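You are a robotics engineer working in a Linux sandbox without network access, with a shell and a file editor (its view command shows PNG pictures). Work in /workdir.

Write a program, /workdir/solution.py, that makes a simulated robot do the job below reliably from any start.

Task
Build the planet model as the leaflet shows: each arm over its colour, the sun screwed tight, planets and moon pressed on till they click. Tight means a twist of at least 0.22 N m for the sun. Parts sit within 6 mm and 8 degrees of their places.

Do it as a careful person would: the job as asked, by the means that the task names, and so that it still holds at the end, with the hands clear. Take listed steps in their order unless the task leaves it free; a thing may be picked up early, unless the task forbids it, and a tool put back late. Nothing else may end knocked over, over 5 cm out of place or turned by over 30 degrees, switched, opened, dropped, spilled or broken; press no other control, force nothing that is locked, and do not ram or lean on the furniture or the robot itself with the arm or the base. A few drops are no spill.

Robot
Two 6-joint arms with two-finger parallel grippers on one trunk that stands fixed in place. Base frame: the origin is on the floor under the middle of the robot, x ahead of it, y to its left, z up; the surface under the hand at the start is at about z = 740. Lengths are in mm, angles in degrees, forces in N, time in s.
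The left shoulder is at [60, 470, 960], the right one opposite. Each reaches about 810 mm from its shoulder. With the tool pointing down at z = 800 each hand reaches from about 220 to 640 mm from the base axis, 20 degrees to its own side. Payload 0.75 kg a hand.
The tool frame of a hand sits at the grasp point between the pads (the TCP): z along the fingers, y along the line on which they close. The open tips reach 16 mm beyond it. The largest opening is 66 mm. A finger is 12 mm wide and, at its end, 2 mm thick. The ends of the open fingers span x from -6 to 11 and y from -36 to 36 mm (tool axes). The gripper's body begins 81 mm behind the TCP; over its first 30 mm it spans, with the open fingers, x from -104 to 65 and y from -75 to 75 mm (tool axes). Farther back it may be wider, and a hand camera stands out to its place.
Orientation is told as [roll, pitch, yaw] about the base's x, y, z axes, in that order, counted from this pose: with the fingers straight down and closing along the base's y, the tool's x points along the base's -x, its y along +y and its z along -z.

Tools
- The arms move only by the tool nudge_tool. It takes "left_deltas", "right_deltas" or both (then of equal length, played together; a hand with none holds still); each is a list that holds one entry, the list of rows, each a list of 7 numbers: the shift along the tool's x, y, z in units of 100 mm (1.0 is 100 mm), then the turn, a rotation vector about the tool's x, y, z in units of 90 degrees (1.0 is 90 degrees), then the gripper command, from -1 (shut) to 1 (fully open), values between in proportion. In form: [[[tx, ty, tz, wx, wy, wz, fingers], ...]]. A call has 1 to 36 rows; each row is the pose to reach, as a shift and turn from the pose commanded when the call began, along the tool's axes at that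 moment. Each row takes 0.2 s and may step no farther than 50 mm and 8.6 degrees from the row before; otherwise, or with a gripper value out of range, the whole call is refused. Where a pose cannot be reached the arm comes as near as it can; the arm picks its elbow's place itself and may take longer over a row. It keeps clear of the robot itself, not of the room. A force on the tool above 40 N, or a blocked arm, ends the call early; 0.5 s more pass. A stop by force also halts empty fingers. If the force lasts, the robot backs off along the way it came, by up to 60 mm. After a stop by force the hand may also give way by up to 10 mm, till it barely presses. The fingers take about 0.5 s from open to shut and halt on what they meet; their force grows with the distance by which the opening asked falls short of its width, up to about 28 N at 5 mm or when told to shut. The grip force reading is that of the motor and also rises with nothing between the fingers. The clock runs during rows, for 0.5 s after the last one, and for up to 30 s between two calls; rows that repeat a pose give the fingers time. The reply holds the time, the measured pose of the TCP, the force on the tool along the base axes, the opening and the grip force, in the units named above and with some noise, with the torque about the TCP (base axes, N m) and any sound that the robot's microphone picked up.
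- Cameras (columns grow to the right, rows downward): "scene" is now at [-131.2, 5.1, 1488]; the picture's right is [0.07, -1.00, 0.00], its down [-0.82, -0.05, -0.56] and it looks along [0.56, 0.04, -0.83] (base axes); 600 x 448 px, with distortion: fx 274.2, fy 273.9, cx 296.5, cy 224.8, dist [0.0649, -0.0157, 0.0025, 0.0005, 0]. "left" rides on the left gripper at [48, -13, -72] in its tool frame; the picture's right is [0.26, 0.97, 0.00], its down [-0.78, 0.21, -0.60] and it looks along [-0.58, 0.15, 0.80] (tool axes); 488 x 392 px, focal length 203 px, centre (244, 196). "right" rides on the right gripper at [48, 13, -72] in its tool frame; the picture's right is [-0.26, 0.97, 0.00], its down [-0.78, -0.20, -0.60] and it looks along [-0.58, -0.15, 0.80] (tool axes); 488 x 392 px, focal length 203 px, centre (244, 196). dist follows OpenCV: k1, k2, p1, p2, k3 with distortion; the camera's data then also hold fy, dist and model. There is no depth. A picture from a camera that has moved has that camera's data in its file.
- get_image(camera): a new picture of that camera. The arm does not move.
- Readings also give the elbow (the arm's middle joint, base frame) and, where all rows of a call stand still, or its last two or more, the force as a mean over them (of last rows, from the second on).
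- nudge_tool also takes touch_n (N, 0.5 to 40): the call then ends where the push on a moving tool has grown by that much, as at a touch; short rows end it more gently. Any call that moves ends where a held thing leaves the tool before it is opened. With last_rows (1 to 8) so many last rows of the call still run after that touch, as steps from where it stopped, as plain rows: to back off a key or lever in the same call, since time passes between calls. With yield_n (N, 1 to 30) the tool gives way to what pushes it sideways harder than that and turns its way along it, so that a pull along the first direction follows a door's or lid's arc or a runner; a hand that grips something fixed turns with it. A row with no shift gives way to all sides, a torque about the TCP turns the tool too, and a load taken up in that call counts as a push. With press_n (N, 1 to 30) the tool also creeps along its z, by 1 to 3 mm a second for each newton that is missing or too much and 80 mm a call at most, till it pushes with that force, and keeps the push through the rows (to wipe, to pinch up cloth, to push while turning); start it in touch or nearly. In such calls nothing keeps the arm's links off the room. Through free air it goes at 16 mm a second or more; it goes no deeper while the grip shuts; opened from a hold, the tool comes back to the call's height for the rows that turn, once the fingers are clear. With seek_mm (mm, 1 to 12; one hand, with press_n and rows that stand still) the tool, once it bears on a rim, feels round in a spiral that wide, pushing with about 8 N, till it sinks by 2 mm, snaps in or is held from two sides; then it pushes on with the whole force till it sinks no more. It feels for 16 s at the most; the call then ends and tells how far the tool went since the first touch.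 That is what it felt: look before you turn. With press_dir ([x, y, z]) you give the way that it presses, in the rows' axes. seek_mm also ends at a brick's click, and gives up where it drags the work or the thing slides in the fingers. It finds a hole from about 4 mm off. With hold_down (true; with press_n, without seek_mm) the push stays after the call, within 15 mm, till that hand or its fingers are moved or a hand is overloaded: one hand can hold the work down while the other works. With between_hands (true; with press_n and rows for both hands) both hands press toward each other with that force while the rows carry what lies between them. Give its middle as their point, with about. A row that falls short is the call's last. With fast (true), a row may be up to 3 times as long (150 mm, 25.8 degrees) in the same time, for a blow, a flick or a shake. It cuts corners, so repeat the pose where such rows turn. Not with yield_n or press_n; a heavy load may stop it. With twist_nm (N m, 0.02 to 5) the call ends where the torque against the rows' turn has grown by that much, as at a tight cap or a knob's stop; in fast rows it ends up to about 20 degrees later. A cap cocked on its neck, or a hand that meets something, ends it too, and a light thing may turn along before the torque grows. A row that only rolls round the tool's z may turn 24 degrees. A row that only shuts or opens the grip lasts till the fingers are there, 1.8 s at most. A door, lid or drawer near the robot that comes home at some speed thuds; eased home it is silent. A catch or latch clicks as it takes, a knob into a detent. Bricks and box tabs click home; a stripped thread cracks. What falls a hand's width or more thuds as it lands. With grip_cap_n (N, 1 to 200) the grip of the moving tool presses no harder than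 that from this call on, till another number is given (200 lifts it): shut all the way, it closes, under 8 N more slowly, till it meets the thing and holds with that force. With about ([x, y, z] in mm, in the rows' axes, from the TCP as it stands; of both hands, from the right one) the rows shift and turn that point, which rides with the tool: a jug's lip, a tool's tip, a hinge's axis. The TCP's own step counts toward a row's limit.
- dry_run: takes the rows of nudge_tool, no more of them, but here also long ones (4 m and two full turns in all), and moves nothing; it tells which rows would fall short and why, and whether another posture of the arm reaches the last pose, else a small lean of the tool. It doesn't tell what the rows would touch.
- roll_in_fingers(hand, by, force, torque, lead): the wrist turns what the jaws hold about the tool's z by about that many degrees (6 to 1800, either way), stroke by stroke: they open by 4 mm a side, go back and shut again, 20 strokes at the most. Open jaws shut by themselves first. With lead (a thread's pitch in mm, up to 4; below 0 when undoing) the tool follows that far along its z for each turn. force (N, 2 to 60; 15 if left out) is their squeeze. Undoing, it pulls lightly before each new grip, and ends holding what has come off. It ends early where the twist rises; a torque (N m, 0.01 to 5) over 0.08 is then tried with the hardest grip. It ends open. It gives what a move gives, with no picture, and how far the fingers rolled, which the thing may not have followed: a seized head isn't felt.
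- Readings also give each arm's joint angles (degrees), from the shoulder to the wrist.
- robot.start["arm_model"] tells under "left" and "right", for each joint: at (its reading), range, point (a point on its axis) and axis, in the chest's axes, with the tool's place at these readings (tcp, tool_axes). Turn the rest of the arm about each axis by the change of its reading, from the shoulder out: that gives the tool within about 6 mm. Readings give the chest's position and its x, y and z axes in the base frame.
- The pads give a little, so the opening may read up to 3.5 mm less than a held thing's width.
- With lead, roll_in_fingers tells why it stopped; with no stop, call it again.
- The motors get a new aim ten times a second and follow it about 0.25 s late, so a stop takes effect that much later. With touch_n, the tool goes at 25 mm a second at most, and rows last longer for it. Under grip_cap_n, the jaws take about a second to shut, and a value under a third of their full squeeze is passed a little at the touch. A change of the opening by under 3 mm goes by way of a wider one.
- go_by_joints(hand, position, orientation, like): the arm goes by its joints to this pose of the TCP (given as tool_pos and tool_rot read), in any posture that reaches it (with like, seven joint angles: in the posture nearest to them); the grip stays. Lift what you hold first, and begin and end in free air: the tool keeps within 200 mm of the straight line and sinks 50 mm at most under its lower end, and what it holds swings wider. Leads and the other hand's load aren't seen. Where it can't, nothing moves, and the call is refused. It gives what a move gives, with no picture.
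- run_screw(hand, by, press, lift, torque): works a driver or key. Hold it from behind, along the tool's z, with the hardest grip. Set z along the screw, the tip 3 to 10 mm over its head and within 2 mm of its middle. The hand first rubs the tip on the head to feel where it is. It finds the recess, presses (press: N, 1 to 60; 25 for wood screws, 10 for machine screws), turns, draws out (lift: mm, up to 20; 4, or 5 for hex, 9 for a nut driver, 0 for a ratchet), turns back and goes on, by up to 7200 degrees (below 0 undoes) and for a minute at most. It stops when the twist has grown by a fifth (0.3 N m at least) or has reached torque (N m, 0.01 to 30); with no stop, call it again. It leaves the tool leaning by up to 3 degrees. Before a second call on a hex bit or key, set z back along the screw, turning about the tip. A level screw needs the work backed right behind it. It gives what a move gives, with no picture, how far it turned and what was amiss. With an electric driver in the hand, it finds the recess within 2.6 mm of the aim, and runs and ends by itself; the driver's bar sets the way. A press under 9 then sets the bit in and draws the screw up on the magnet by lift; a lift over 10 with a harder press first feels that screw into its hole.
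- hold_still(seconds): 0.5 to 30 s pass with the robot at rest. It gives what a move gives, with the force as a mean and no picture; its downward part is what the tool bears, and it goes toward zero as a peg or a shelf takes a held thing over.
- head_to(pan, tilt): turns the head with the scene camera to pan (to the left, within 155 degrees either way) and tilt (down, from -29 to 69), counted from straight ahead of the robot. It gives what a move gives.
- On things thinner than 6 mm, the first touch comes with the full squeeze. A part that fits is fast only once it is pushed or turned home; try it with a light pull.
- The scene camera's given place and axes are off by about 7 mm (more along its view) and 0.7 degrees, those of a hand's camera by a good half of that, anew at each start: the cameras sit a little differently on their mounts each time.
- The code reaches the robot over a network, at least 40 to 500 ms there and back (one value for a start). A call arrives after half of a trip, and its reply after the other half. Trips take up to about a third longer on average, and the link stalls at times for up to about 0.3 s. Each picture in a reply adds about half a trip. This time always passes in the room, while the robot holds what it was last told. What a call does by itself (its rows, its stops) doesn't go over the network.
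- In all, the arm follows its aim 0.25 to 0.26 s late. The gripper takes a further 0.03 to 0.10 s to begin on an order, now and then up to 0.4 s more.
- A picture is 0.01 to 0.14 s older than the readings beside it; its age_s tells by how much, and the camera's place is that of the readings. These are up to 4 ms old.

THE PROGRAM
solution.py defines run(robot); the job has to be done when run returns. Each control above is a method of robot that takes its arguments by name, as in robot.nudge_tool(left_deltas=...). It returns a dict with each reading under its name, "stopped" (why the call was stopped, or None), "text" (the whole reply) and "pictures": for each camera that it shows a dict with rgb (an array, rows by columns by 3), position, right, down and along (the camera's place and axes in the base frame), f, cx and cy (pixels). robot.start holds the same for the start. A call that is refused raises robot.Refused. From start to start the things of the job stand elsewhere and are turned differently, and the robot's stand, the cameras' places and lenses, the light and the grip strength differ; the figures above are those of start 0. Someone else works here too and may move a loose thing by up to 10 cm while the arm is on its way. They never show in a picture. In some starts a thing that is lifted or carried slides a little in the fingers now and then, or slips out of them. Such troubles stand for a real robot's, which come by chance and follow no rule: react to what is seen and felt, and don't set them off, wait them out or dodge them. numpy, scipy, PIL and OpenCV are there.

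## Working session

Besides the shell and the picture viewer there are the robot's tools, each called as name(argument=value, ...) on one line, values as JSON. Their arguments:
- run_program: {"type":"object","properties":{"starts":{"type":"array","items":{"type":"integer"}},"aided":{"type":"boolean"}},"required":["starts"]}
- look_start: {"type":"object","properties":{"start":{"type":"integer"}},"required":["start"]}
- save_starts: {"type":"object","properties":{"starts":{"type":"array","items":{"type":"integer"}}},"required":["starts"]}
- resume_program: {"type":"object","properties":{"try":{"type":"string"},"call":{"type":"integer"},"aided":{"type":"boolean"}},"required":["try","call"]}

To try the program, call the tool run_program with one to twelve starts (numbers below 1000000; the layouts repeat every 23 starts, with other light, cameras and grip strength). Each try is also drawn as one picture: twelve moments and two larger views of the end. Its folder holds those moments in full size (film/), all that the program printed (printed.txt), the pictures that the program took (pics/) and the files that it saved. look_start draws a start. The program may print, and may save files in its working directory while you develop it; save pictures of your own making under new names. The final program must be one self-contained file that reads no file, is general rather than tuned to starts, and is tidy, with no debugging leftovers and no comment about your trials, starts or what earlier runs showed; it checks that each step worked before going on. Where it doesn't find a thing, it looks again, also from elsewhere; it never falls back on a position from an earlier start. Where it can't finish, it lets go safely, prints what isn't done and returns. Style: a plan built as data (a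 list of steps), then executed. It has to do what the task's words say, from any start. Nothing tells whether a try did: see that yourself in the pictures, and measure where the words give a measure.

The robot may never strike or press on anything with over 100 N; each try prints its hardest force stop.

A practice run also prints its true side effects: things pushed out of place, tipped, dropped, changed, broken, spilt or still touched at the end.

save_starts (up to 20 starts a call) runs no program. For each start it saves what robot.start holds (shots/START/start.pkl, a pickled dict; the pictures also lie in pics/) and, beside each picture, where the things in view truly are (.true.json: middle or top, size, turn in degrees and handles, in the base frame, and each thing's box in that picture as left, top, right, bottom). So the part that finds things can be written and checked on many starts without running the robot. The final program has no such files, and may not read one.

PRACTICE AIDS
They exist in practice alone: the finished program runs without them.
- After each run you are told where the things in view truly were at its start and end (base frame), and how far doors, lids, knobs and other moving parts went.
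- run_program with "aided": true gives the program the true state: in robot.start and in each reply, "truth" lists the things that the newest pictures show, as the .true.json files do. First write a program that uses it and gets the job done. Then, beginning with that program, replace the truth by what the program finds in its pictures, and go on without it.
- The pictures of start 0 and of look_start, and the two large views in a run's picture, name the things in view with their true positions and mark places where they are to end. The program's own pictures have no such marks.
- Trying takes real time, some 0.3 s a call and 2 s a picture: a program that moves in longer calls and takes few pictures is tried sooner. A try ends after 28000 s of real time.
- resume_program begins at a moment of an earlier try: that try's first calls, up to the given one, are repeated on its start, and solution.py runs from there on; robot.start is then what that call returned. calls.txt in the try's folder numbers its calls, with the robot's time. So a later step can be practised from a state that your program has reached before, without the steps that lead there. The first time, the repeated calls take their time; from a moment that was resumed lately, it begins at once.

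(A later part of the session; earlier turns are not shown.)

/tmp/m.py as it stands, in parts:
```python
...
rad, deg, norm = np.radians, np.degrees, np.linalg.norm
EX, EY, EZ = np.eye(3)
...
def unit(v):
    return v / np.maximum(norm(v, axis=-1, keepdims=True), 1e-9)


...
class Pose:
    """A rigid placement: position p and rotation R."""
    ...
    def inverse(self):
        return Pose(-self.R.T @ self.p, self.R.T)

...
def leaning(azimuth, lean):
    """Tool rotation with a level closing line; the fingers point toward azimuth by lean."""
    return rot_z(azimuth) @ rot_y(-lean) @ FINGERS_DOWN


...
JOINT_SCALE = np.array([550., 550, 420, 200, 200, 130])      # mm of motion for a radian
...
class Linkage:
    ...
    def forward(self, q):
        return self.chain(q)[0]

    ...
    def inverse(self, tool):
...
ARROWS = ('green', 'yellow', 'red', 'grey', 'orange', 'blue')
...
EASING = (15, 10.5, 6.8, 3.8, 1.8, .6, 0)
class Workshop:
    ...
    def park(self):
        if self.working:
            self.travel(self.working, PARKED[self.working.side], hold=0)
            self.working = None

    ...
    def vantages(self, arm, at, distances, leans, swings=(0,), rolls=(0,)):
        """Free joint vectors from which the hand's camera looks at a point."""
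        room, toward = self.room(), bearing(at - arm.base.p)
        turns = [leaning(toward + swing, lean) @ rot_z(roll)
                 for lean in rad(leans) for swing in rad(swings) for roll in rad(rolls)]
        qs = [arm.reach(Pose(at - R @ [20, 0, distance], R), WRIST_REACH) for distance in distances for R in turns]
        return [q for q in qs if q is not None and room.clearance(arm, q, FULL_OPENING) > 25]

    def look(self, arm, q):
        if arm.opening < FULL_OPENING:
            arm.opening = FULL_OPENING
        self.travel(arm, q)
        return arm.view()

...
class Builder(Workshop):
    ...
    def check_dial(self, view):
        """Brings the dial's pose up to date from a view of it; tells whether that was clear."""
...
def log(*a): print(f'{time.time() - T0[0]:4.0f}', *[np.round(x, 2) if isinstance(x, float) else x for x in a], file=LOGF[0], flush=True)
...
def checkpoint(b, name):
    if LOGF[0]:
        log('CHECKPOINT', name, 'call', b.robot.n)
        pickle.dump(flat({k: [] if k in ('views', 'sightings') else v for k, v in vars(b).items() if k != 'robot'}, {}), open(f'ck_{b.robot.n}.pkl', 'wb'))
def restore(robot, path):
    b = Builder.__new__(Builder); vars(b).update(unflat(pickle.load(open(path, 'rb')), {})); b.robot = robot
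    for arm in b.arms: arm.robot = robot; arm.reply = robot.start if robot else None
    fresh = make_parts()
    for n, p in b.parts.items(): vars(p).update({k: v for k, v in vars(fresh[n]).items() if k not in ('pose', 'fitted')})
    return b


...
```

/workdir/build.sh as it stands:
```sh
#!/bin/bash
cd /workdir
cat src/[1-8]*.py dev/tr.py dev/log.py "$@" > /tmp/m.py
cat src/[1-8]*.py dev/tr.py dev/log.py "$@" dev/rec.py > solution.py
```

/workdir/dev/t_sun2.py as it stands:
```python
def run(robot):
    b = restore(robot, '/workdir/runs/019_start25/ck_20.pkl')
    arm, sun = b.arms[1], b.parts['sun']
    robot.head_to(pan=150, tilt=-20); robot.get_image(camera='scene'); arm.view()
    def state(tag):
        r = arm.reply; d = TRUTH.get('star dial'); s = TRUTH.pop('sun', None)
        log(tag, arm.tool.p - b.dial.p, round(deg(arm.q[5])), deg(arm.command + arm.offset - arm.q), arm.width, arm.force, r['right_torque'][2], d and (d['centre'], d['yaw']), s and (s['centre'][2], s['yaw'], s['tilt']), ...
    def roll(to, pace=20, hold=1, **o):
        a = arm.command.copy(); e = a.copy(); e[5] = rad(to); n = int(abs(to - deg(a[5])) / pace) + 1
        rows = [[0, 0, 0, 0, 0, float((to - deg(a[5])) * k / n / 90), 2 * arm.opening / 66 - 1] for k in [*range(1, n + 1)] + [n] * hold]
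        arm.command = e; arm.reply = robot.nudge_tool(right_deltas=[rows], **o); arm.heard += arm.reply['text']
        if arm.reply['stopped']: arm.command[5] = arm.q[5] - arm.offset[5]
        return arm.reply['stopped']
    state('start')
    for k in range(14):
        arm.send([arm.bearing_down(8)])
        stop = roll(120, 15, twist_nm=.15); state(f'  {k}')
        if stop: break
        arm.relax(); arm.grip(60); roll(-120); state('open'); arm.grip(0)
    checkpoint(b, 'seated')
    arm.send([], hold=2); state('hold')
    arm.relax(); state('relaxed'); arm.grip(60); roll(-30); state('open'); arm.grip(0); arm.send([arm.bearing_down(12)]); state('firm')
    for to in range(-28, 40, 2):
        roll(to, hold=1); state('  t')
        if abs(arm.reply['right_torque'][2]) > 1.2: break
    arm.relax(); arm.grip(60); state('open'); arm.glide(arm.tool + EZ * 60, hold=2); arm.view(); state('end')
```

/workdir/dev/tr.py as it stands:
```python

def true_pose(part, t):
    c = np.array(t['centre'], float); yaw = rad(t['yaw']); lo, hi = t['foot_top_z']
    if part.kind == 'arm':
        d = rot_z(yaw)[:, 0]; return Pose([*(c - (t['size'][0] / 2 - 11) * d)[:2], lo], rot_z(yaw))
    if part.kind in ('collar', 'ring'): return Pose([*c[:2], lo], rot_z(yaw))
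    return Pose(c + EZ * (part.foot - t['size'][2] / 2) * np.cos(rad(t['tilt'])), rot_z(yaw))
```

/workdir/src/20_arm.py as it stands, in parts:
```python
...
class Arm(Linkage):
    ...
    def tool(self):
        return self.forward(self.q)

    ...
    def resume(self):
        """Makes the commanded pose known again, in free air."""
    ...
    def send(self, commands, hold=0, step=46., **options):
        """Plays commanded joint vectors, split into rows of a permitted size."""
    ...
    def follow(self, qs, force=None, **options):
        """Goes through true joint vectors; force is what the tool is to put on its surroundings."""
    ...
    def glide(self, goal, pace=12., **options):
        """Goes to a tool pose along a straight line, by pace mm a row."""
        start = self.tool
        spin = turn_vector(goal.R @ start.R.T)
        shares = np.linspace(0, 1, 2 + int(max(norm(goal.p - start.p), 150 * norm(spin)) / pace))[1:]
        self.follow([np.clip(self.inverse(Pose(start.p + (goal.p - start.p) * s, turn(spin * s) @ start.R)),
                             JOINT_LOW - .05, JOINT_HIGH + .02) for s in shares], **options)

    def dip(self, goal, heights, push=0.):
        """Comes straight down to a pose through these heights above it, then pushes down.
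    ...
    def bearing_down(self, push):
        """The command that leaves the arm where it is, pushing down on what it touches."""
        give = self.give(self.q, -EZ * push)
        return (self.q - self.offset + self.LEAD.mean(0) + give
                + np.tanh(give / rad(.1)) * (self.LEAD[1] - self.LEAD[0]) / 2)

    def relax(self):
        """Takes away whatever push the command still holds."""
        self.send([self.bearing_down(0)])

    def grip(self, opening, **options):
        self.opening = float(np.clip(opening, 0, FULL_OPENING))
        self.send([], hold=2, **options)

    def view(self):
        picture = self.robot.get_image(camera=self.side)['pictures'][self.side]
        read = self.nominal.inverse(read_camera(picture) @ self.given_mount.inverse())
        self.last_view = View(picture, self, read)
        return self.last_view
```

```bash
cd /workdir; cat runs/021_start25/log.txt | cut -c1-200 | sed 's/\.0\b//g'
```

```text
  12 start [  0.8  -1.4 146.9] -2 [-0.1 -1.3  0.5  0.5 -0.5  0.1] 50.2 [-0.6 -0.7  0.1] 0.04 ([324, 16, 802], -87) (893, -97, 0)  
  22   0 [  0.9   0.2 146. ] 119 [-0.1  1.6  0.7 -0.   0.3  0.4] 50.2 [ 0.7  1.1 15.8] 0.12 ([324, 16, 802], -87) (892, 142, 0)  
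  30 open [  0.1  -1.3 141.1] -120 [ 0.  -0.8 -0.4 -0.1 -0.2 -0.1] 60.4 [-2.8 -4.8 -0.4] -0.04 ([324, 16, 802], -87) (892, 142, 0)  
  47   1 [  1.5  -1.1 133.6] 119 [0.1 0.8 0.9 0.1 0.1 0.6] 47.3 [ 1.5  1.4 14.9] 0.06 ([324, 16, 802], -87) (892, -97, 0)  
  53 open [  1.2  -1.7 131.5] -120 [ 0.  -0.6 -0.3 -0.  -0.1 -0.2] 60.2 [0.7 2.3 1.6] -0.01 ([324, 16, 802], -87) (892, -97, 0)  
  65   2 [  1.   -1.  128.4] 119 [-0.   1.4  0.7  0.1 -0.   0.6] 46.6 [ 2.6  2.3 18.7] 0.09 ([324, 16, 802], -87) (891, 24, 0)  
  72 open [  0.8  -1.3 127. ] -120 [ 0.  -0.6 -0.1 -0.  -0.2 -0.2] 60.4 [-1.7 -1.4  0.6] 0 ([324, 16, 802], -87) (891, 24, 0)  
  86   3 [  0.6  -1.4 121.7] 119 [-0.   1.1  0.7  0.1 -0.1  0.5] 44.8 [ 1.2  1.6 18. ] 0.05 ([324, 16, 802], -87) (890, 144, 0)  
  94 open [  0.5  -2.4 119. ] -120 [ 0.  -0.7 -0.3 -0.  -0.1 -0.2] 59.9 [1.  1.3 1. ] -0.04 ([324, 16, 802], -87) (890, 144, 0)  
 104   4 [  0.7  -2.5 112.1] 119 [0.1 1.1 0.5 0.1 0.1 0.3] 42.7 [-1.4 -2.7 13.9] 0.05 ([323, 16, 802], -87) (890, -95, 0)  
 110 open [ -0.   -3.6 109.7] -120 [-0.  -0.6 -0.5  0.  -0.  -0.3] 60.2 [-0.5 -4.1 -1.2] 0 ([323, 16, 802], -87) (890, -95, 0)  
 124   5 [ -0.6  -2.6 101.5] 119 [-0.   0.9  0.5  0.   0.1  0.5] 38.9 [-0.7 -1.2 12.7] 0.07 ([323, 16, 802], -86) (889, 26, 0)  
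 133 open [ 1.9 -5.4 97.7] -121 [ 0.3 -0.7 -0.4  0.  -0.  -0. ] 59.8 [-3.4 -7.7  0.1] -0.01 ([323, 16, 802], -86) (889, 26, 0)  
 149   6 [-3.4 -4.1 88.3] 54 [-0.   0.8  0.5 -0.7 -0.1  0. ] 33.8 [-1.8 -1.4 -0.1] -0.02 ([323, 17, 802], -86) (889, -145, 0)  stopped in row 15 (right hand): the torque grew by the amount
 149 CHECKPOINT seated call 41
 152 hold [-3.4 -4.1 88.3] 53 [-0.   0.8  0.4 -0.6 -0.1  0.7] 33.7 [-0.9 -1.  -0.2] 0.06 ([323, 17, 802], -86) (889, -144, 0)  
 154 relaxed [-3.5 -4.  88.4] 53 [ 0.1 -0.4 -0.2 -0.3  0.   0.4] 33.7 [4.5 6.4 0.1] -0.02 ([323, 17, 802], -86) (889, -144, 0)  
 161 open [-3.3 -1.4 91.3] -31 [ 0.2 -0.3  0.2 -0.9  0.1  0.9] 59.9 [-0.2 -3.1 -1.8] 0 ([322, 18, 802], -85) (889, -143, 0)  
 165 firm [-2.4 -2.  90.9] -32 [ 0.1  2.1  0.9 -0.4 -0.4  0.7] 35.3 [ 1.5  1.3 14.8] -0.05 ([323, 17, 802], -86) (889, -144, 0)  
 168   t [-2.6 -2.  90.9] -30 [ 0.1  2.2  0.7 -0.5 -0.3  1.3] 35.1 [-3.4 -8.   6.3] 0.03 ([323, 17, 802], -86) (889, -146, 0)  
 171   t [-2.3 -1.9 90.8] -28 [ 0.1  2.1  0.9 -0.6 -0.5  1.4] 34.9 [ 2.   0.9 13.9] 0.05 ([323, 17, 802], -86) (889, -148, 0)  
 173   t [-2.5 -2.1 90.7] -26 [ 0.2  2.1  0.9 -0.6 -0.5  1. ] 34.9 [-4.6 -8.8  5.7] 0.04 ([323, 17, 802], -86) (889, -150, 0)  
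 175   t [-2.4 -2.  90.6] -24 [ 0.1  2.1  0.9 -0.5 -0.5  1.2] 34.9 [ 2.   1.2 12.8] 0.05 ([323, 17, 802], -86) (889, -152, 0)  
 178   t [-2.4 -2.1 90.5] -22 [ 0.2  2.1  0.8 -0.6 -0.4  1.5] 34.8 [ 1.5  0.9 12.9] 0.03 ([323, 17, 802], -86) (889, -154, 0)  
 180   t [-2.4 -2.1 90.3] -20 [ 0.1  2.1  0.8 -0.5 -0.4  1.1] 34.4 [ 2.3  1.7 13.4] 0.02 ([323, 17, 802], -86) (889, -156, 0)  
 183   t [-2.4 -2.7 89. ] -18 [ 0.1  2.2  0.3 -0.5  0.1  1.3] 33.9 [ 4.5  4.8 13.8] 0.05 ([323, 17, 802], -86) (889, -158, 0)  
 186   t [-2.6 -2.6 89.1] -16 [ 0.2  2.3  0.3 -0.6  0.1  1.5] 33.9 [ 0.5 -2.4  6.8] 0.06 ([323, 17, 802], -86) (889, -160, 0)  
 189   t [-2.7 -2.6 89. ] -14 [ 0.2  2.2  0.3 -0.7 -0.   1.3] 33.7 [ 0.5 -3.3  7.4] 0.02 ([323, 17, 802], -86) (889, -162, 0)  
 191   t [-2.8 -2.6 89. ] -12 [ 0.2  2.1  0.4 -0.7 -0.1  1.4] 33.7 [ 0.9 -2.1  6.3] 0.03 ([323, 17, 802], -86) (889, -164, 0)  
 193   t [-2.9 -2.6 88.9] -10 [ 0.2  2.2  0.4 -0.8 -0.   1.5] 33.7 [2.9 1.1 9.9] 0.04 ([323, 17, 802], -86) (889, -166, 0)  
 197   t [-2.9 -2.4 88.9] -8 [ 0.3  2.1  0.4 -1.  -0.1  1.4] 33.7 [-1.5 -4.6  7.4] 0.03 ([323, 17, 802], -86) (889, -168, 0)  
 200   t [-2.9 -2.4 88.8] -6 [ 0.2  2.2  0.3 -0.9  0.   1.3] 33.7 [ 3.1  1.2 12.7] 0.04 ([323, 17, 802], -86) (889, -170, 0)  
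 203   t [-3.2 -2.5 88.9] -4 [ 0.2  2.2  0.4 -1.  -0.1  1.4] 33.7 [-3.  -8.3  3.4] 0.04 ([323, 17, 802], -86) (889, -172, 0)  
 206   t [-3.1 -2.5 88.8] -2 [ 0.2  2.1  0.5 -0.9 -0.2  1.5] 33.7 [-0.1 -3.7  7.5] 0.03 ([323, 17, 802], -86) (889, -174, 0)  
 210   t [-3.2 -2.4 88.8] 0 [ 0.2  2.1  0.5 -1.  -0.2  1.4] 33.7 [-2.4 -7.2  5.1] 0.04 ([323, 17, 802], -86) (889, -176, 0)  
 213   t [-3.2 -2.4 88.7] 2 [ 0.2  2.1  0.5 -1.  -0.1  1.5] 33.7 [1.9 1.2 9.7] 0.05 ([323, 17, 802], -86) (889, -178, 0)  
 216   t [-3.2 -2.3 88.7] 4 [ 0.2  2.1  0.5 -0.9 -0.2  1.2] 33.7 [-2.  -5.6  6.5] 0.06 ([323, 18, 802], -86) (889, 180, 0)  
 220   t [-3.2 -2.4 88.6] 6 [ 0.2  2.1  0.4 -1.  -0.1  1.3] 33.7 [ 2.   0.9 10. ] 0.05 ([323, 18, 802], -86) (889, 178, 0)  
 223   t [-3.2 -2.3 88.6] 8 [ 0.2  2.1  0.5 -1.  -0.1  1.4] 33.7 [-1.9 -6.6  6.9] 0.04 ([323, 18, 802], -86) (889, 176, 0)  
 226   t [-3.3 -2.2 88.6] 10 [ 0.2  2.1  0.5 -1.  -0.2  1.4] 33.7 [-2.2 -6.4  5.3] 0.01 ([323, 18, 802], -86) (889, 174, 0)  
 230   t [-3.3 -2.2 88.6] 12 [ 0.2  2.1  0.4 -1.  -0.   1.5] 33.7 [-1.9 -8.9  5.6] 0.02 ([323, 18, 802], -86) (889, 172, 0)  
 233   t [-3.3 -2.2 88.6] 14 [ 0.2  2.1  0.4 -1.  -0.   1.5] 33.7 [ 2.3  1.2 10.2] 0.06 ([323, 18, 802], -86) (889, 170, 0)  
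 235   t [-3.3 -2.1 88.6] 16 [ 0.2  2.1  0.5 -1.  -0.1  1.7] 33.7 [-2.3 -6.4  6.7] 0.06 ([323, 18, 802], -86) (889, 168, 0)  
 238   t [-3.3 -2.1 88.6] 18 [ 0.3  2.1  0.5 -1.1 -0.1  1.2] 33.7 [-1.1 -6.1  7.5] 0.04 ([323, 18, 802], -86) (889, 166, 0)  
 240   t [-3.3 -2.  88.5] 20 [ 0.2  2.1  0.5 -1.  -0.   1.2] 33.7 [ 2.4  0.6 12. ] 0.05 ([323, 18, 802], -86) (888, 164, 0)  
 243   t [-3.3 -2.  88.5] 22 [ 0.2  2.2  0.3 -1.   0.1  1.3] 33.7 [ 1.6  1.4 13.2] 0.04 ([323, 18, 802], -86) (888, 162, 0)  
 245   t [-3.4 -2.1 88.6] 24 [ 0.2  2.1  0.4 -1.   0.   1.3] 33.7 [-3.8 -8.2  3.7] -0.01 ([323, 18, 802], -86) (888, 160, 0)  
 247   t [-3.3 -2.  88.5] 26 [ 0.2  2.1  0.4 -0.9  0.   1.5] 33.7 [ 2.4 -0.1 11.6] 0.01 ([323, 18, 802], -86) (888, 158, 0)  
 251   t [-3.5 -2.1 88.5] 28 [ 0.2  2.1  0.3 -1.   0.   1.5] 33.7 [-2.5 -9.7  4.4] 0.04 ([323, 18, 802], -86) (888, 156, 0)  
 254   t [-3.3 -2.  88.4] 30 [ 0.2  2.   0.6 -1.  -0.2  1.6] 33.7 [-2.6 -6.1  5.4] 0.03 ([323, 18, 802], -86) (888, 154, 0)  
 257   t [-3.3 -2.  88.4] 32 [ 0.2  2.1  0.5 -1.  -0.1  1.3] 33.7 [ 2.2  0.8 10.2] 0.03 ([323, 18, 802], -86) (888, 152, 0)  
 259   t [-3.3 -1.9 88.4] 34 [ 0.2  2.   0.6 -1.  -0.1  1.2] 33.7 [-2.1 -7.9  5.2] 0.04 ([323, 18, 802], -86) (888, 150, 0)  
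 262   t [-3.3 -1.9 88.4] 36 [ 0.2  2.1  0.5 -1.  -0.   1.4] 33.7 [ 2.  -0.2  9.4] 0.04 ([323, 18, 802], -86) (888, 148, 0)  
 268 open [-1.1 -3.6 89.3] 35 [ 0.5 -0.3 -0.2 -0.5 -0.2  0.7] 59.2 [-0.8 -6.2 -2.3] -0.06 ([323, 18, 802], -85) (888, 149, 0)  
 273 end [ -2.1  -2.4 160.4] 35 [ 0.2 -0.7 -0.2 -0.7 -0.1  0.6] 59.8 [-0.7 -1.3 -3.1] -0.01 ([323, 18, 802], -85) (888, 149, 0)  
 273 real 273 {'head_to': 9, 'get_image': 3, 'nudge_tool': 260} calls 85
```

```bash
cd /workdir; python3 - <<'E'
s=open('dev/t_sun2.py').read()
s=s[:s.index("    state('start')")]+'''    state('start')
    goal = Pose(b.dial.p + EZ * (94 + sun.foot + 4.5 + 9.3), arm.tool.R); fix = np.zeros(3)
    def regrip(to):
        nonlocal fix
        arm.relax(); arm.grip(62)
        q = arm.inverse(goal); q[5] = rad(to); g = Pose(goal.p, leaning(arm.forward(q).yaw + np.pi, 0))
        arm.follow([arm.inverse(g + EZ * 15)])
        for _ in range(3):
            miss = arm.dip(g + fix, EASING); fix -= .5 * miss + .5 * fix; log('      dip', miss + (g + fix).p - g.p if 0 else arm.tool.p - g.p)
            if abs((arm.tool.p - g.p)[2]) < 3.5 and norm((arm.tool.p - g.p)[:2]) < 2: break
        arm.grip(0); state('shut')
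    for k in range(14):
        arm.send([arm.bearing_down(6)])
        stop = roll(120, 7 if k > 5 else 15, twist_nm=.12); state(f'  {k}')
        if stop: break
        regrip(-120); goal = goal - EZ * .66
    checkpoint(b, 'seated')
    arm.command = arm.q - arm.offset
    arm.send([], hold=2); state('hold')
    regrip(-30); arm.send([arm.bearing_down(10)]); state('firm')
    for to in range(-28, 50, 2):
        roll(to, hold=1); state('  t')
    arm.relax(); arm.grip(60); state('open'); arm.glide(arm.tool + EZ * 60, hold=2); arm.view(); state('end')
'''
open('dev/t_sun2.py','w').write(s)
E
./build.sh dev/t_sun2.py
```

```text
(no output)
```

resume_program(try="019_start25", call=344, aided=true)

```text
start 25: the program ran to its end; ended at 955 s after 135 calls; force stops 0; side effects: none; picture: runs/022_start25/film.png
truly, at the start (base frame, mm): star dial middle [567.0, 46.0, 802.0], turned -88.0 degrees; yellow arm middle [513.0, 370.0, 799.0], turned 0.0 degrees; orange arm middle [314.0, -14.0, 785.0], turned -68.0 degrees; red arm middle [501.0, 233.0, 791.0], turned -36.0 degrees; blue arm middle [352.0, 307.0, 780.0], turned -130.0 degrees; green arm middle [466.0, 410.0, 778.0], turned 0.0 degrees; grey arm middle [611.0, 290.0, 774.0], turned -121.0 degrees; planet ring middle [517.0, -266.0, 757.0], turned -91.0 degrees; brass collar middle [416.0, 474.0, 747.0], turned 147.0 degrees; yellow planet middle [320.0, -222.0, 761.0], turned 102.0 degrees; orange planet middle [403.0, -340.0, 770.0], turned 99.0 degrees; red planet middle [609.0, -100.0, 752.0], turned -154.0 degrees; blue planet middle [617.0, -224.0, 760.0], turned 2.0 degrees; white moon middle [444.0, -96.0, 750.0], turned -16.0 degrees; green planet middle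 [436.0, -58.0, 754.0], turned 89.0 degrees; grey planet middle [517.0, -83.0, 751.0], turned 109.0 degrees
truly, at the end (base frame, mm): star dial middle [324.0, 15.0, 802.0], turned -87.0 degrees; yellow arm middle [393.0, -20.0, 821.0], turned -27.0 degrees; orange arm middle [268.0, 44.0, 825.0], turned 153.0 degrees; red arm middle [366.0, 43.0, 837.0], turned 33.0 degrees; blue arm middle [279.0, -13.0, 844.0], turned -148.0 degrees; green arm middle [325.0, -15.0, 848.0], turned -89.0 degrees; grey arm middle [324.0, 38.0, 855.0], turned 91.0 degrees; planet ring middle [517.0, -266.0, 757.0], turned -91.0 degrees; yellow planet middle [320.0, -222.0, 761.0], turned 102.0 degrees; orange planet middle [403.0, -340.0, 770.0], turned 99.0 degrees; white moon middle [444.0, -96.0, 750.0], turned -16.0 degrees; green planet middle [370.0, -121.0, 754.0], turned -13.0 degrees; sun middle [324.0, 15.0, 887.0], turned -156.0 degrees; orange t-shirt middle [577.0, 565.0, 777.0]; parts board middle [517.0, -266.0, 749.0], turned -91.0 degrees; parts board middle [517.0, 311.0, 746.0], turned -89.0 degrees
```

```bash
cd /workdir; cat runs/022_start25/log.txt | cut -c1-200 | sed 's/\.0\b//g; s/  */ /g' | awk '/ t /{n++; if(n>14&&n%3)next} 1'
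```

```text
 11 start [ 0.8 -1.4 146.9] -2 [-0.1 -1.3 0.5 0.5 -0.5 0.1] 50.2 [-0.6 -0.7 0.1] 0.04 ([324, 16, 802], -87) (893, -97, 0) 
 22 0 [ 0.7 -0.1 146. ] 119 [-0. 1.4 0.4 -0.2 0.4 0.5] 50.2 [ 1. 2.5 15.4] 0.04 ([324, 16, 802], -87) (892, 142, 0) 
 32 dip [ -1.3 -0.4 -13.5]
 34 dip [-0.1 -0.9 -7.3]
 35 dip [ 1. 0.1 -2.6]
 38 shut [ 1.1 -0.7 146.4] -120 [ 0. -2.6 -0.4 -0. 0.2 0.2] 50.3 [ 5.2 11. 0.3] 0 ([324, 16, 802], -87) (892, 142, 0) 
 49 1 [ 1.5 -0.6 144.9] 119 [ 0. 1.2 0.7 0. -0. 0.5] 50.3 [-1.9 -4.5 17.4] 0.05 ([324, 16, 802], -87) (892, -97, 0) 
 59 dip [0.9 0.8 4.6]
 61 dip [-0.9 -0.4 -4.3]
 63 dip [-1.3 0.2 0.4]
 65 shut [ -1.1 -0.5 148.9] -120 [-0.2 -2.7 0.2 0.1 -0.6 -0.2] 50.1 [1.3 2.5 0.3] 0.05 ([324, 16, 802], -87) (892, -97, 0) 
 74 2 [ 3. -2.7 147.5] 119 [0.4 1.4 0.4 0.2 0.1 0.4] 50.1 [-1.8 -6.6 14.4] 0.05 ([324, 16, 802], -87) (891, 24, 0) 
 85 dip [ 0.2 -0.6 -1.8]
 87 shut [ 0.2 -0.9 146. ] -120 [-0.1 -2.5 -0.6 0.1 0.2 0. ] 50.3 [ 2.6 6.3 -0.5] -0.01 ([324, 16, 802], -87) (891, 24, 0) 
 104 3 [ 2.2 -1.7 144.4] 119 [0.2 1.3 0.6 0.1 0. 0.3] 50.3 [-2.2 -5.2 13. ] 0.08 ([324, 16, 802], -87) (890, 144, 0) 
 118 dip [ 0.1 -0.1 1.6]
 120 shut [ 0.8 -0.8 149. ] -120 [-0. -2.2 -0.5 0.1 0.2 0.1] 50.3 [ 4.6 11.4 4.3] -0.05 ([324, 16, 802], -87) (890, 144, 0) 
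 133 4 [ 1.7 -1.3 147.5] 119 [0.1 1.4 0.3 0.1 0.2 0.4] 50.3 [ 0.3 1.5 19.8] 0.03 ([324, 16, 802], -87) (890, -95, 0) 
 144 dip [0.1 0.1 2.3]
 147 shut [ 0.2 -0.6 148.9] -120 [-0.1 -2.2 -0.4 0.1 -0.1 -0. ] 50.4 [2.1 3.3 0.2] 0.04 ([324, 16, 802], -87) (890, -94, 0) 
 156 5 [ 1.9 -1.7 147.7] 119 [0.1 1.4 0.4 0.1 0.1 0.3] 50.4 [-1.2 -2.9 15.4] 0.03 ([324, 16, 802], -87) (889, 26, 0) 
 167 dip [-0.4 -0.9 -1.4]
 169 shut [ -0.4 -0.9 143.6] -120 [-0.2 -2. -1.3 0.2 0.8 0.1] 50.5 [ 5.6 12.2 3.1] 0.03 ([324, 16, 802], -87) (889, 26, 0) 
 194 6 [ 2. -2.6 142.3] 119 [0.2 1.4 0.4 0.2 0.1 0.3] 50.5 [-0.1 -3.1 15.8] 0.05 ([324, 16, 802], -87) (888, 146, 0) 
 204 dip [-0.1 1.1 0.8]
 207 shut [ 1. -0.8 144.7] -120 [-0. -2.4 -0.5 0.1 -0. -0.1] 50.2 [3.8 5.5 0.4] 0 ([324, 16, 802], -87) (889, 148, 0) 
 227 7 [ 2. -1.6 142.8] 119 [ 0.1 1.4 0.3 -0. 0.2 0.7] 50.2 [ 2.9 2.4 20.9] 0.04 ([324, 16, 802], -87) (888, -91, 0) 
 239 dip [-0. -0.5 0. ]
 242 shut [ 0.2 -1.3 144.6] -120 [-0.1 -2.3 -0.4 0. -0.2 -0. ] 50.3 [ 2.7 6.6 -0.3] 0.03 ([324, 16, 802], -87) (888, -91, 0) 
 269 8 [ 2.3 -2.4 142.9] 119 [ 0.2 1.2 0.7 0.1 -0.1 0.6] 50.3 [ 3.9 3.9 22.1] 0.03 ([324, 16, 802], -87) (887, 30, 0) 
 280 dip [ 0.1 -0.1 -3.6]
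 281 dip [0.1 1.7 4.4]
 283 dip [ 0.3 -0.9 -5.3]
 286 shut [ 0.4 -1.3 138.6] -120 [-0.1 -2.8 -0.4 0.1 0.2 -0.1] 50.2 [ 1.8 3.3 -0.9] 0.04 ([324, 16, 802], -87) (887, 30, 0) 
 308 9 [ 2. -0.9 137.4] 13 [ 0.1 1.5 0.3 -0. 0.5 0. ] 50.1 [-2.4 -3.3 0. ] -0.14 ([324, 16, 802], -87) (887, -103, 0) stopped in row 20 (right hand): the torque grew by the amo
 308 CHECKPOINT seated call 83
 311 hold [ 1.9 -0.9 137.4] 12 [-0. 0. -0. 0. 0. 0.4] 50.1 [-2.2 -3.9 0.6] -0.09 ([324, 16, 802], -87) (887, -103, 0) 
 318 dip [ 0.4 3. 18.7]
 319 dip [1.4 1.7 7.6]
 321 dip [-1. -0.2 2.6]
 323 shut [ 1.4 -0.5 145.7] -31 [-0. -1.3 0.2 -0. 0. 0.9] 50.3 [ 0.7 0. -3.3] -0.01 ([324, 15, 802], -87) (887, -103, 0) 
 325 firm [ 1.5 -0.5 145.6] -31 [-0. 2.2 0.3 -0. 0.6 0.1] 50.3 [ 4.7 8.1 18.9] -0.07 ([324, 15, 802], -87) (887, -103, 0) 
 327 t [ 1.5 -0.5 145.5] -30 [-0. 2.2 0.4 -0. 0.5 1.4] 50.3 [ 0.5 2.4 12.7] 0.09 ([324, 15, 802], -87) (887, -104, 0) 
 329 t [ 1.5 -0.5 145.5] -28 [-0. 2.1 0.4 0. 0.4 1.5] 50.3 [ 0.9 2.2 11.1] 0.14 ([324, 15, 802], -87) (887, -106, 0) 
 331 t [ 1.6 -0.5 145.5] -26 [-0. 2.1 0.5 0. 0.4 1.6] 50.3 [-2.9 -2.8 9.7] 0.14 ([324, 15, 802], -87) (887, -108, 0) 
 333 t [ 1.7 -0.5 145.5] -24 [-0. 2. 0.6 0.1 0.3 1.6] 50.3 [-2.4 -4.3 9.1] 0.21 ([324, 15, 802], -87) (887, -110, 0) 
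 335 t [ 1.7 -0.5 145.5] -22 [-0. 2. 0.7 0.1 0.2 1.8] 50.3 [ 3.7 4.9 18.1] 0.18 ([324, 15, 802], -87) (887, -112, 0) 
 337 t [ 1.7 -0.5 145.5] -20 [-0.1 2. 0.7 0.2 0.2 1.6] 50.3 [-1.6 -4.3 8. ] 0.22 ([324, 15, 802], -87) (887, -114, 0) 
 339 t [ 1.8 -0.5 145.5] -18 [-0.1 1.9 0.8 0.2 0.1 1.9] 50.3 [ 2.5 4.8 14.7] 0.24 ([324, 15, 802], -87) (887, -115, 0) 
 341 t [ 1.8 -0.5 145.5] -16 [-0.1 1.9 0.9 0.3 0. 1.9] 50.3 [ 2.4 4.7 15.6] 0.21 ([324, 15, 802], -87) (887, -117, 0) 
 343 t [ 1.9 -0.5 145.5] -15 [-0.1 1.9 0.8 0.2 0.1 2. ] 50.3 [ 2.5 4.6 13.8] 0.24 ([324, 15, 802], -87) (887, -119, 0) 
 345 t [ 1.9 -0.5 145.4] -13 [-0.1 2. 0.7 0.2 0.2 2.1] 50.3 [ 2.9 4.9 18. ] 0.32 ([324, 15, 802], -87) (887, -121, 0) 
 347 t [ 2. -0.5 145.3] -11 [-0.1 1.9 0.8 0.3 0.2 2.5] 50.3 [ 2.7 4.6 17.8] 0.32 ([324, 15, 802], -87) (887, -123, 0) 
 349 t [ 2. -0.5 145.3] -9 [-0.1 2. 0.7 0.3 0.3 2.6] 50.3 [ 3.5 5.8 17.2] 0.34 ([324, 15, 802], -87) (887, -125, 0) 
 351 t [ 2. -0.6 145.3] -7 [-0.1 1.9 0.7 0.3 0.2 2.4] 50.3 [ 0.5 -1.8 11.9] 0.36 ([324, 15, 802], -87) (887, -127, 0) 
 354 t [ 2.1 -0.6 145.3] -5 [-0.1 2. 0.6 0.3 0.3 2.7] 50.3 [ 3.3 4.6 17.1] 0.4 ([324, 15, 802], -87) (887, -129, 0) 
 357 t [ 2.2 -0.6 145.3] -4 [-0.1 1.9 0.7 0.3 0.2 3. ] 50.3 [ 2.7 4.8 18.3] 0.41 ([324, 15, 802], -87) (887, -130, 0) 
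 365 t [ 2.2 -0.7 145.2] 2 [-0. 1.9 0.7 0.3 0.2 3. ] 50.3 [ 3.3 3.7 14.2] 0.56 ([324, 15, 802], -87) (887, -136, 0) 
 372 t [ 2.3 -0.9 145.2] 8 [-0. 2. 0.5 0.3 0.4 3.6] 50.3 [ 3.2 4.8 14. ] 0.64 ([324, 15, 802], -87) (887, -141, 0) 
 379 t [ 2.3 -1. 145.1] 14 [-0. 2. 0.5 0.3 0.4 3.8] 50.3 [ 2.3 3.3 13.8] 0.7 ([324, 15, 802], -87) (887, -147, 0) 
 388 t [ 2. -1.2 144.9] 19 [-0.1 2. 0.5 0.3 0.3 4.1] 50.3 [-0.3 -4. 10.1] 0.78 ([324, 15, 802], -87) (887, -150, 0) 
 396 t [ 1.9 -1.5 144.3] 25 [-0. 1.9 0.6 0.3 0.1 4.1] 50.3 [-0.7 -6.1 8. ] 0.77 ([324, 15, 802], -87) (887, -152, 0) 
 404 t [ 2. -1.5 143.5] 32 [-0.1 1.7 0.8 0.4 -0. 3.7] 50.3 [ 2.5 0. 15. ] 0.69 ([324, 15, 802], -87) (887, -153, 0) 
 411 t [ 1.7 -1.5 142.9] 37 [-0.1 1.7 0.6 0.4 0.1 4. ] 50.3 [ 5.1 4.8 17.3] 0.72 ([324, 15, 802], -87) (887, -155, 0) 
 417 t [ 1.3 -1.8 142.4] 43 [-0.1 1.7 0.6 0.3 0. 4.2] 50.3 [ 3.6 4.6 14.7] 0.81 ([324, 15, 802], -87) (887, -156, 0) 
 420 open [ 1.1 -2. 142.6] 43 [ 0. -0.4 -0.2 -0.1 -0.1 0.5] 60.4 [-1. 0.5 -1.1] 0.01 ([324, 15, 802], -87) (887, -156, 0) 
 423 end [ 0.4 -3.5 206.7] 42 [ 0. 1.5 -1.3 -0. 0.5 0.8] 60.4 [-5.1 -9.3 -3.5] 0.01 ([324, 15, 802], -87) (887, -156, 0) 
 423 real 423 {'head_to': 8, 'get_image': 4, 'nudge_tool': 410} calls 135
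```

```bash
cd /workdir; cat > dev/t_stud.py <<'E'


def run(robot):
    b = restore(robot, '/workdir/runs/022_start25/ck_83.pkl')
    for a in b.arms: a.lost = True
    sun = b.parts['sun']; sun.pose, sun.fitted = b.dial + EZ * (93.5 + sun.foot), True
    arm = b.working
    arm.resume(); arm.follow([arm.inverse(arm.tool + EZ * 15)], hold=2)
    b.check_dial(b.look(arm, b.vantages(arm, b.dial.p, (220, 260), (25, 35))[0]))
    checkpoint(b, 'sun')
    for arm in b.arms[::-1]:
        for name in ARROWS:
            part = b.parts[name + ' arm']
            for x, h in part.pins:
                top = part.pose([x, 0, h])
                qs = b.vantages(arm, top, (40, 55), (0, 20, 40), (-40, 0, 40), (-120, -60, 0, 60, 120))
                if not qs: continue
                first = min(qs, key=lambda q: norm((q - arm.q) * JOINT_SCALE))
                eye = lambda q: unit((arm.forward(q) @ arm.mount).p - top)
                for q in (first, min(qs, key=lambda q: eye(q) @ eye(first))):
                    b.look(arm, q); log('stud', arm.side, name, x, robot.n)
    b.park(); checkpoint(b, 'end')
E
./build.sh dev/t_stud.py; wc -l runs/022_start25/calls.txt
```

```text
479 runs/022_start25/calls.txt
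```

resume_program(try="022_start25", call=479, aided=true)

```text
start 25: the program ran to its end; ended at 1095 s after 70 calls; force stops 0; side effects: none; picture: runs/023_start25/film.png
truly, at the start (base frame, mm): star dial middle [567.0, 46.0, 802.0], turned -88.0 degrees; yellow arm middle [513.0, 370.0, 799.0], turned 0.0 degrees; orange arm middle [314.0, -14.0, 785.0], turned -68.0 degrees; red arm middle [501.0, 233.0, 791.0], turned -36.0 degrees; blue arm middle [352.0, 307.0, 780.0], turned -130.0 degrees; green arm middle [466.0, 410.0, 778.0], turned 0.0 degrees; grey arm middle [611.0, 290.0, 774.0], turned -121.0 degrees; planet ring middle [517.0, -266.0, 757.0], turned -91.0 degrees; brass collar middle [416.0, 474.0, 747.0], turned 147.0 degrees; yellow planet middle [320.0, -222.0, 761.0], turned 102.0 degrees; orange planet middle [403.0, -340.0, 770.0], turned 99.0 degrees; red planet middle [609.0, -100.0, 752.0], turned -154.0 degrees; blue planet middle [617.0, -224.0, 760.0], turned 2.0 degrees; white moon middle [444.0, -96.0, 750.0], turned -16.0 degrees; green planet middle [436.0, -58.0, 754.0], turned 89.0 degrees; grey planet middle [517.0, -83.0, 751.0], turned 109.0 degrees
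truly, at the end (base frame, mm): blue arm middle [278.0, -13.0, 844.0], turned -148.0 degrees; planet ring middle [517.0, -266.0, 757.0], turned -91.0 degrees; orange planet middle [403.0, -340.0, 770.0], turned 99.0 degrees; red planet middle [609.0, -100.0, 752.0], turned -154.0 degrees; blue planet middle [617.0, -224.0, 760.0], turned 2.0 degrees; yellow face cloth middle [291.0, -670.0, 755.0]; red sock middle [517.0, -580.0, 744.0]
```

```bash
cd /workdir; ls; wc -l src/*.py dev/*.py; cat build.sh
```

```text
an1.py
an10.py
an11.py
an12.py
an2.py
an3.py
an4.py
an5.py
an6.py
an7.py
an8.py
an9.py
build.sh
cal3.pkl
crop.py
dev
ds.py
fitgmm.py
lay.py
ls_truth.py
mont.py
pics
plot_layouts.py
rp.py
runs
shots
solution.py
src
start0
sub.py
t1.py
t10.py
t11.py
t12.py
t13.py
t14.py
t15.py
t16.py
t17.py
t2.py
t3.py
t4.py
t5.py
t6.py
t7.py
t8.py
t9.py
tl.py
v
   166 src/10_geometry.py
   156 src/20_arm.py
   205 src/30_view.py
    83 src/40_parts.py
   144 src/50_world.py
   256 src/55_sight.py
    90 src/60_holds.py
   184 src/70_shop.py
   267 src/80_build.py
    31 dev/base0.py
    39 dev/base1.py
    26 dev/base2.py
    70 dev/base3.py
    26 dev/fake.py
    27 dev/kin.py
    16 dev/lint.py
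    50 dev/log.py
    28 dev/rec.py
    26 dev/replay.py
     8 dev/t_a.py
    25 dev/t_body.py
    22 dev/t_stud.py
    21 dev/t_sun.py
    38 dev/t_sun2.py
    59 dev/t_survey.py
    89 dev/t_survey2.py
     7 dev/tr.py
  2159 total
#!/bin/bash
cd /workdir
cat src/[1-8]*.py dev/tr.py dev/log.py "$@" > /tmp/m.py
cat src/[1-8]*.py dev/tr.py dev/log.py "$@" dev/rec.py > solution.py
```

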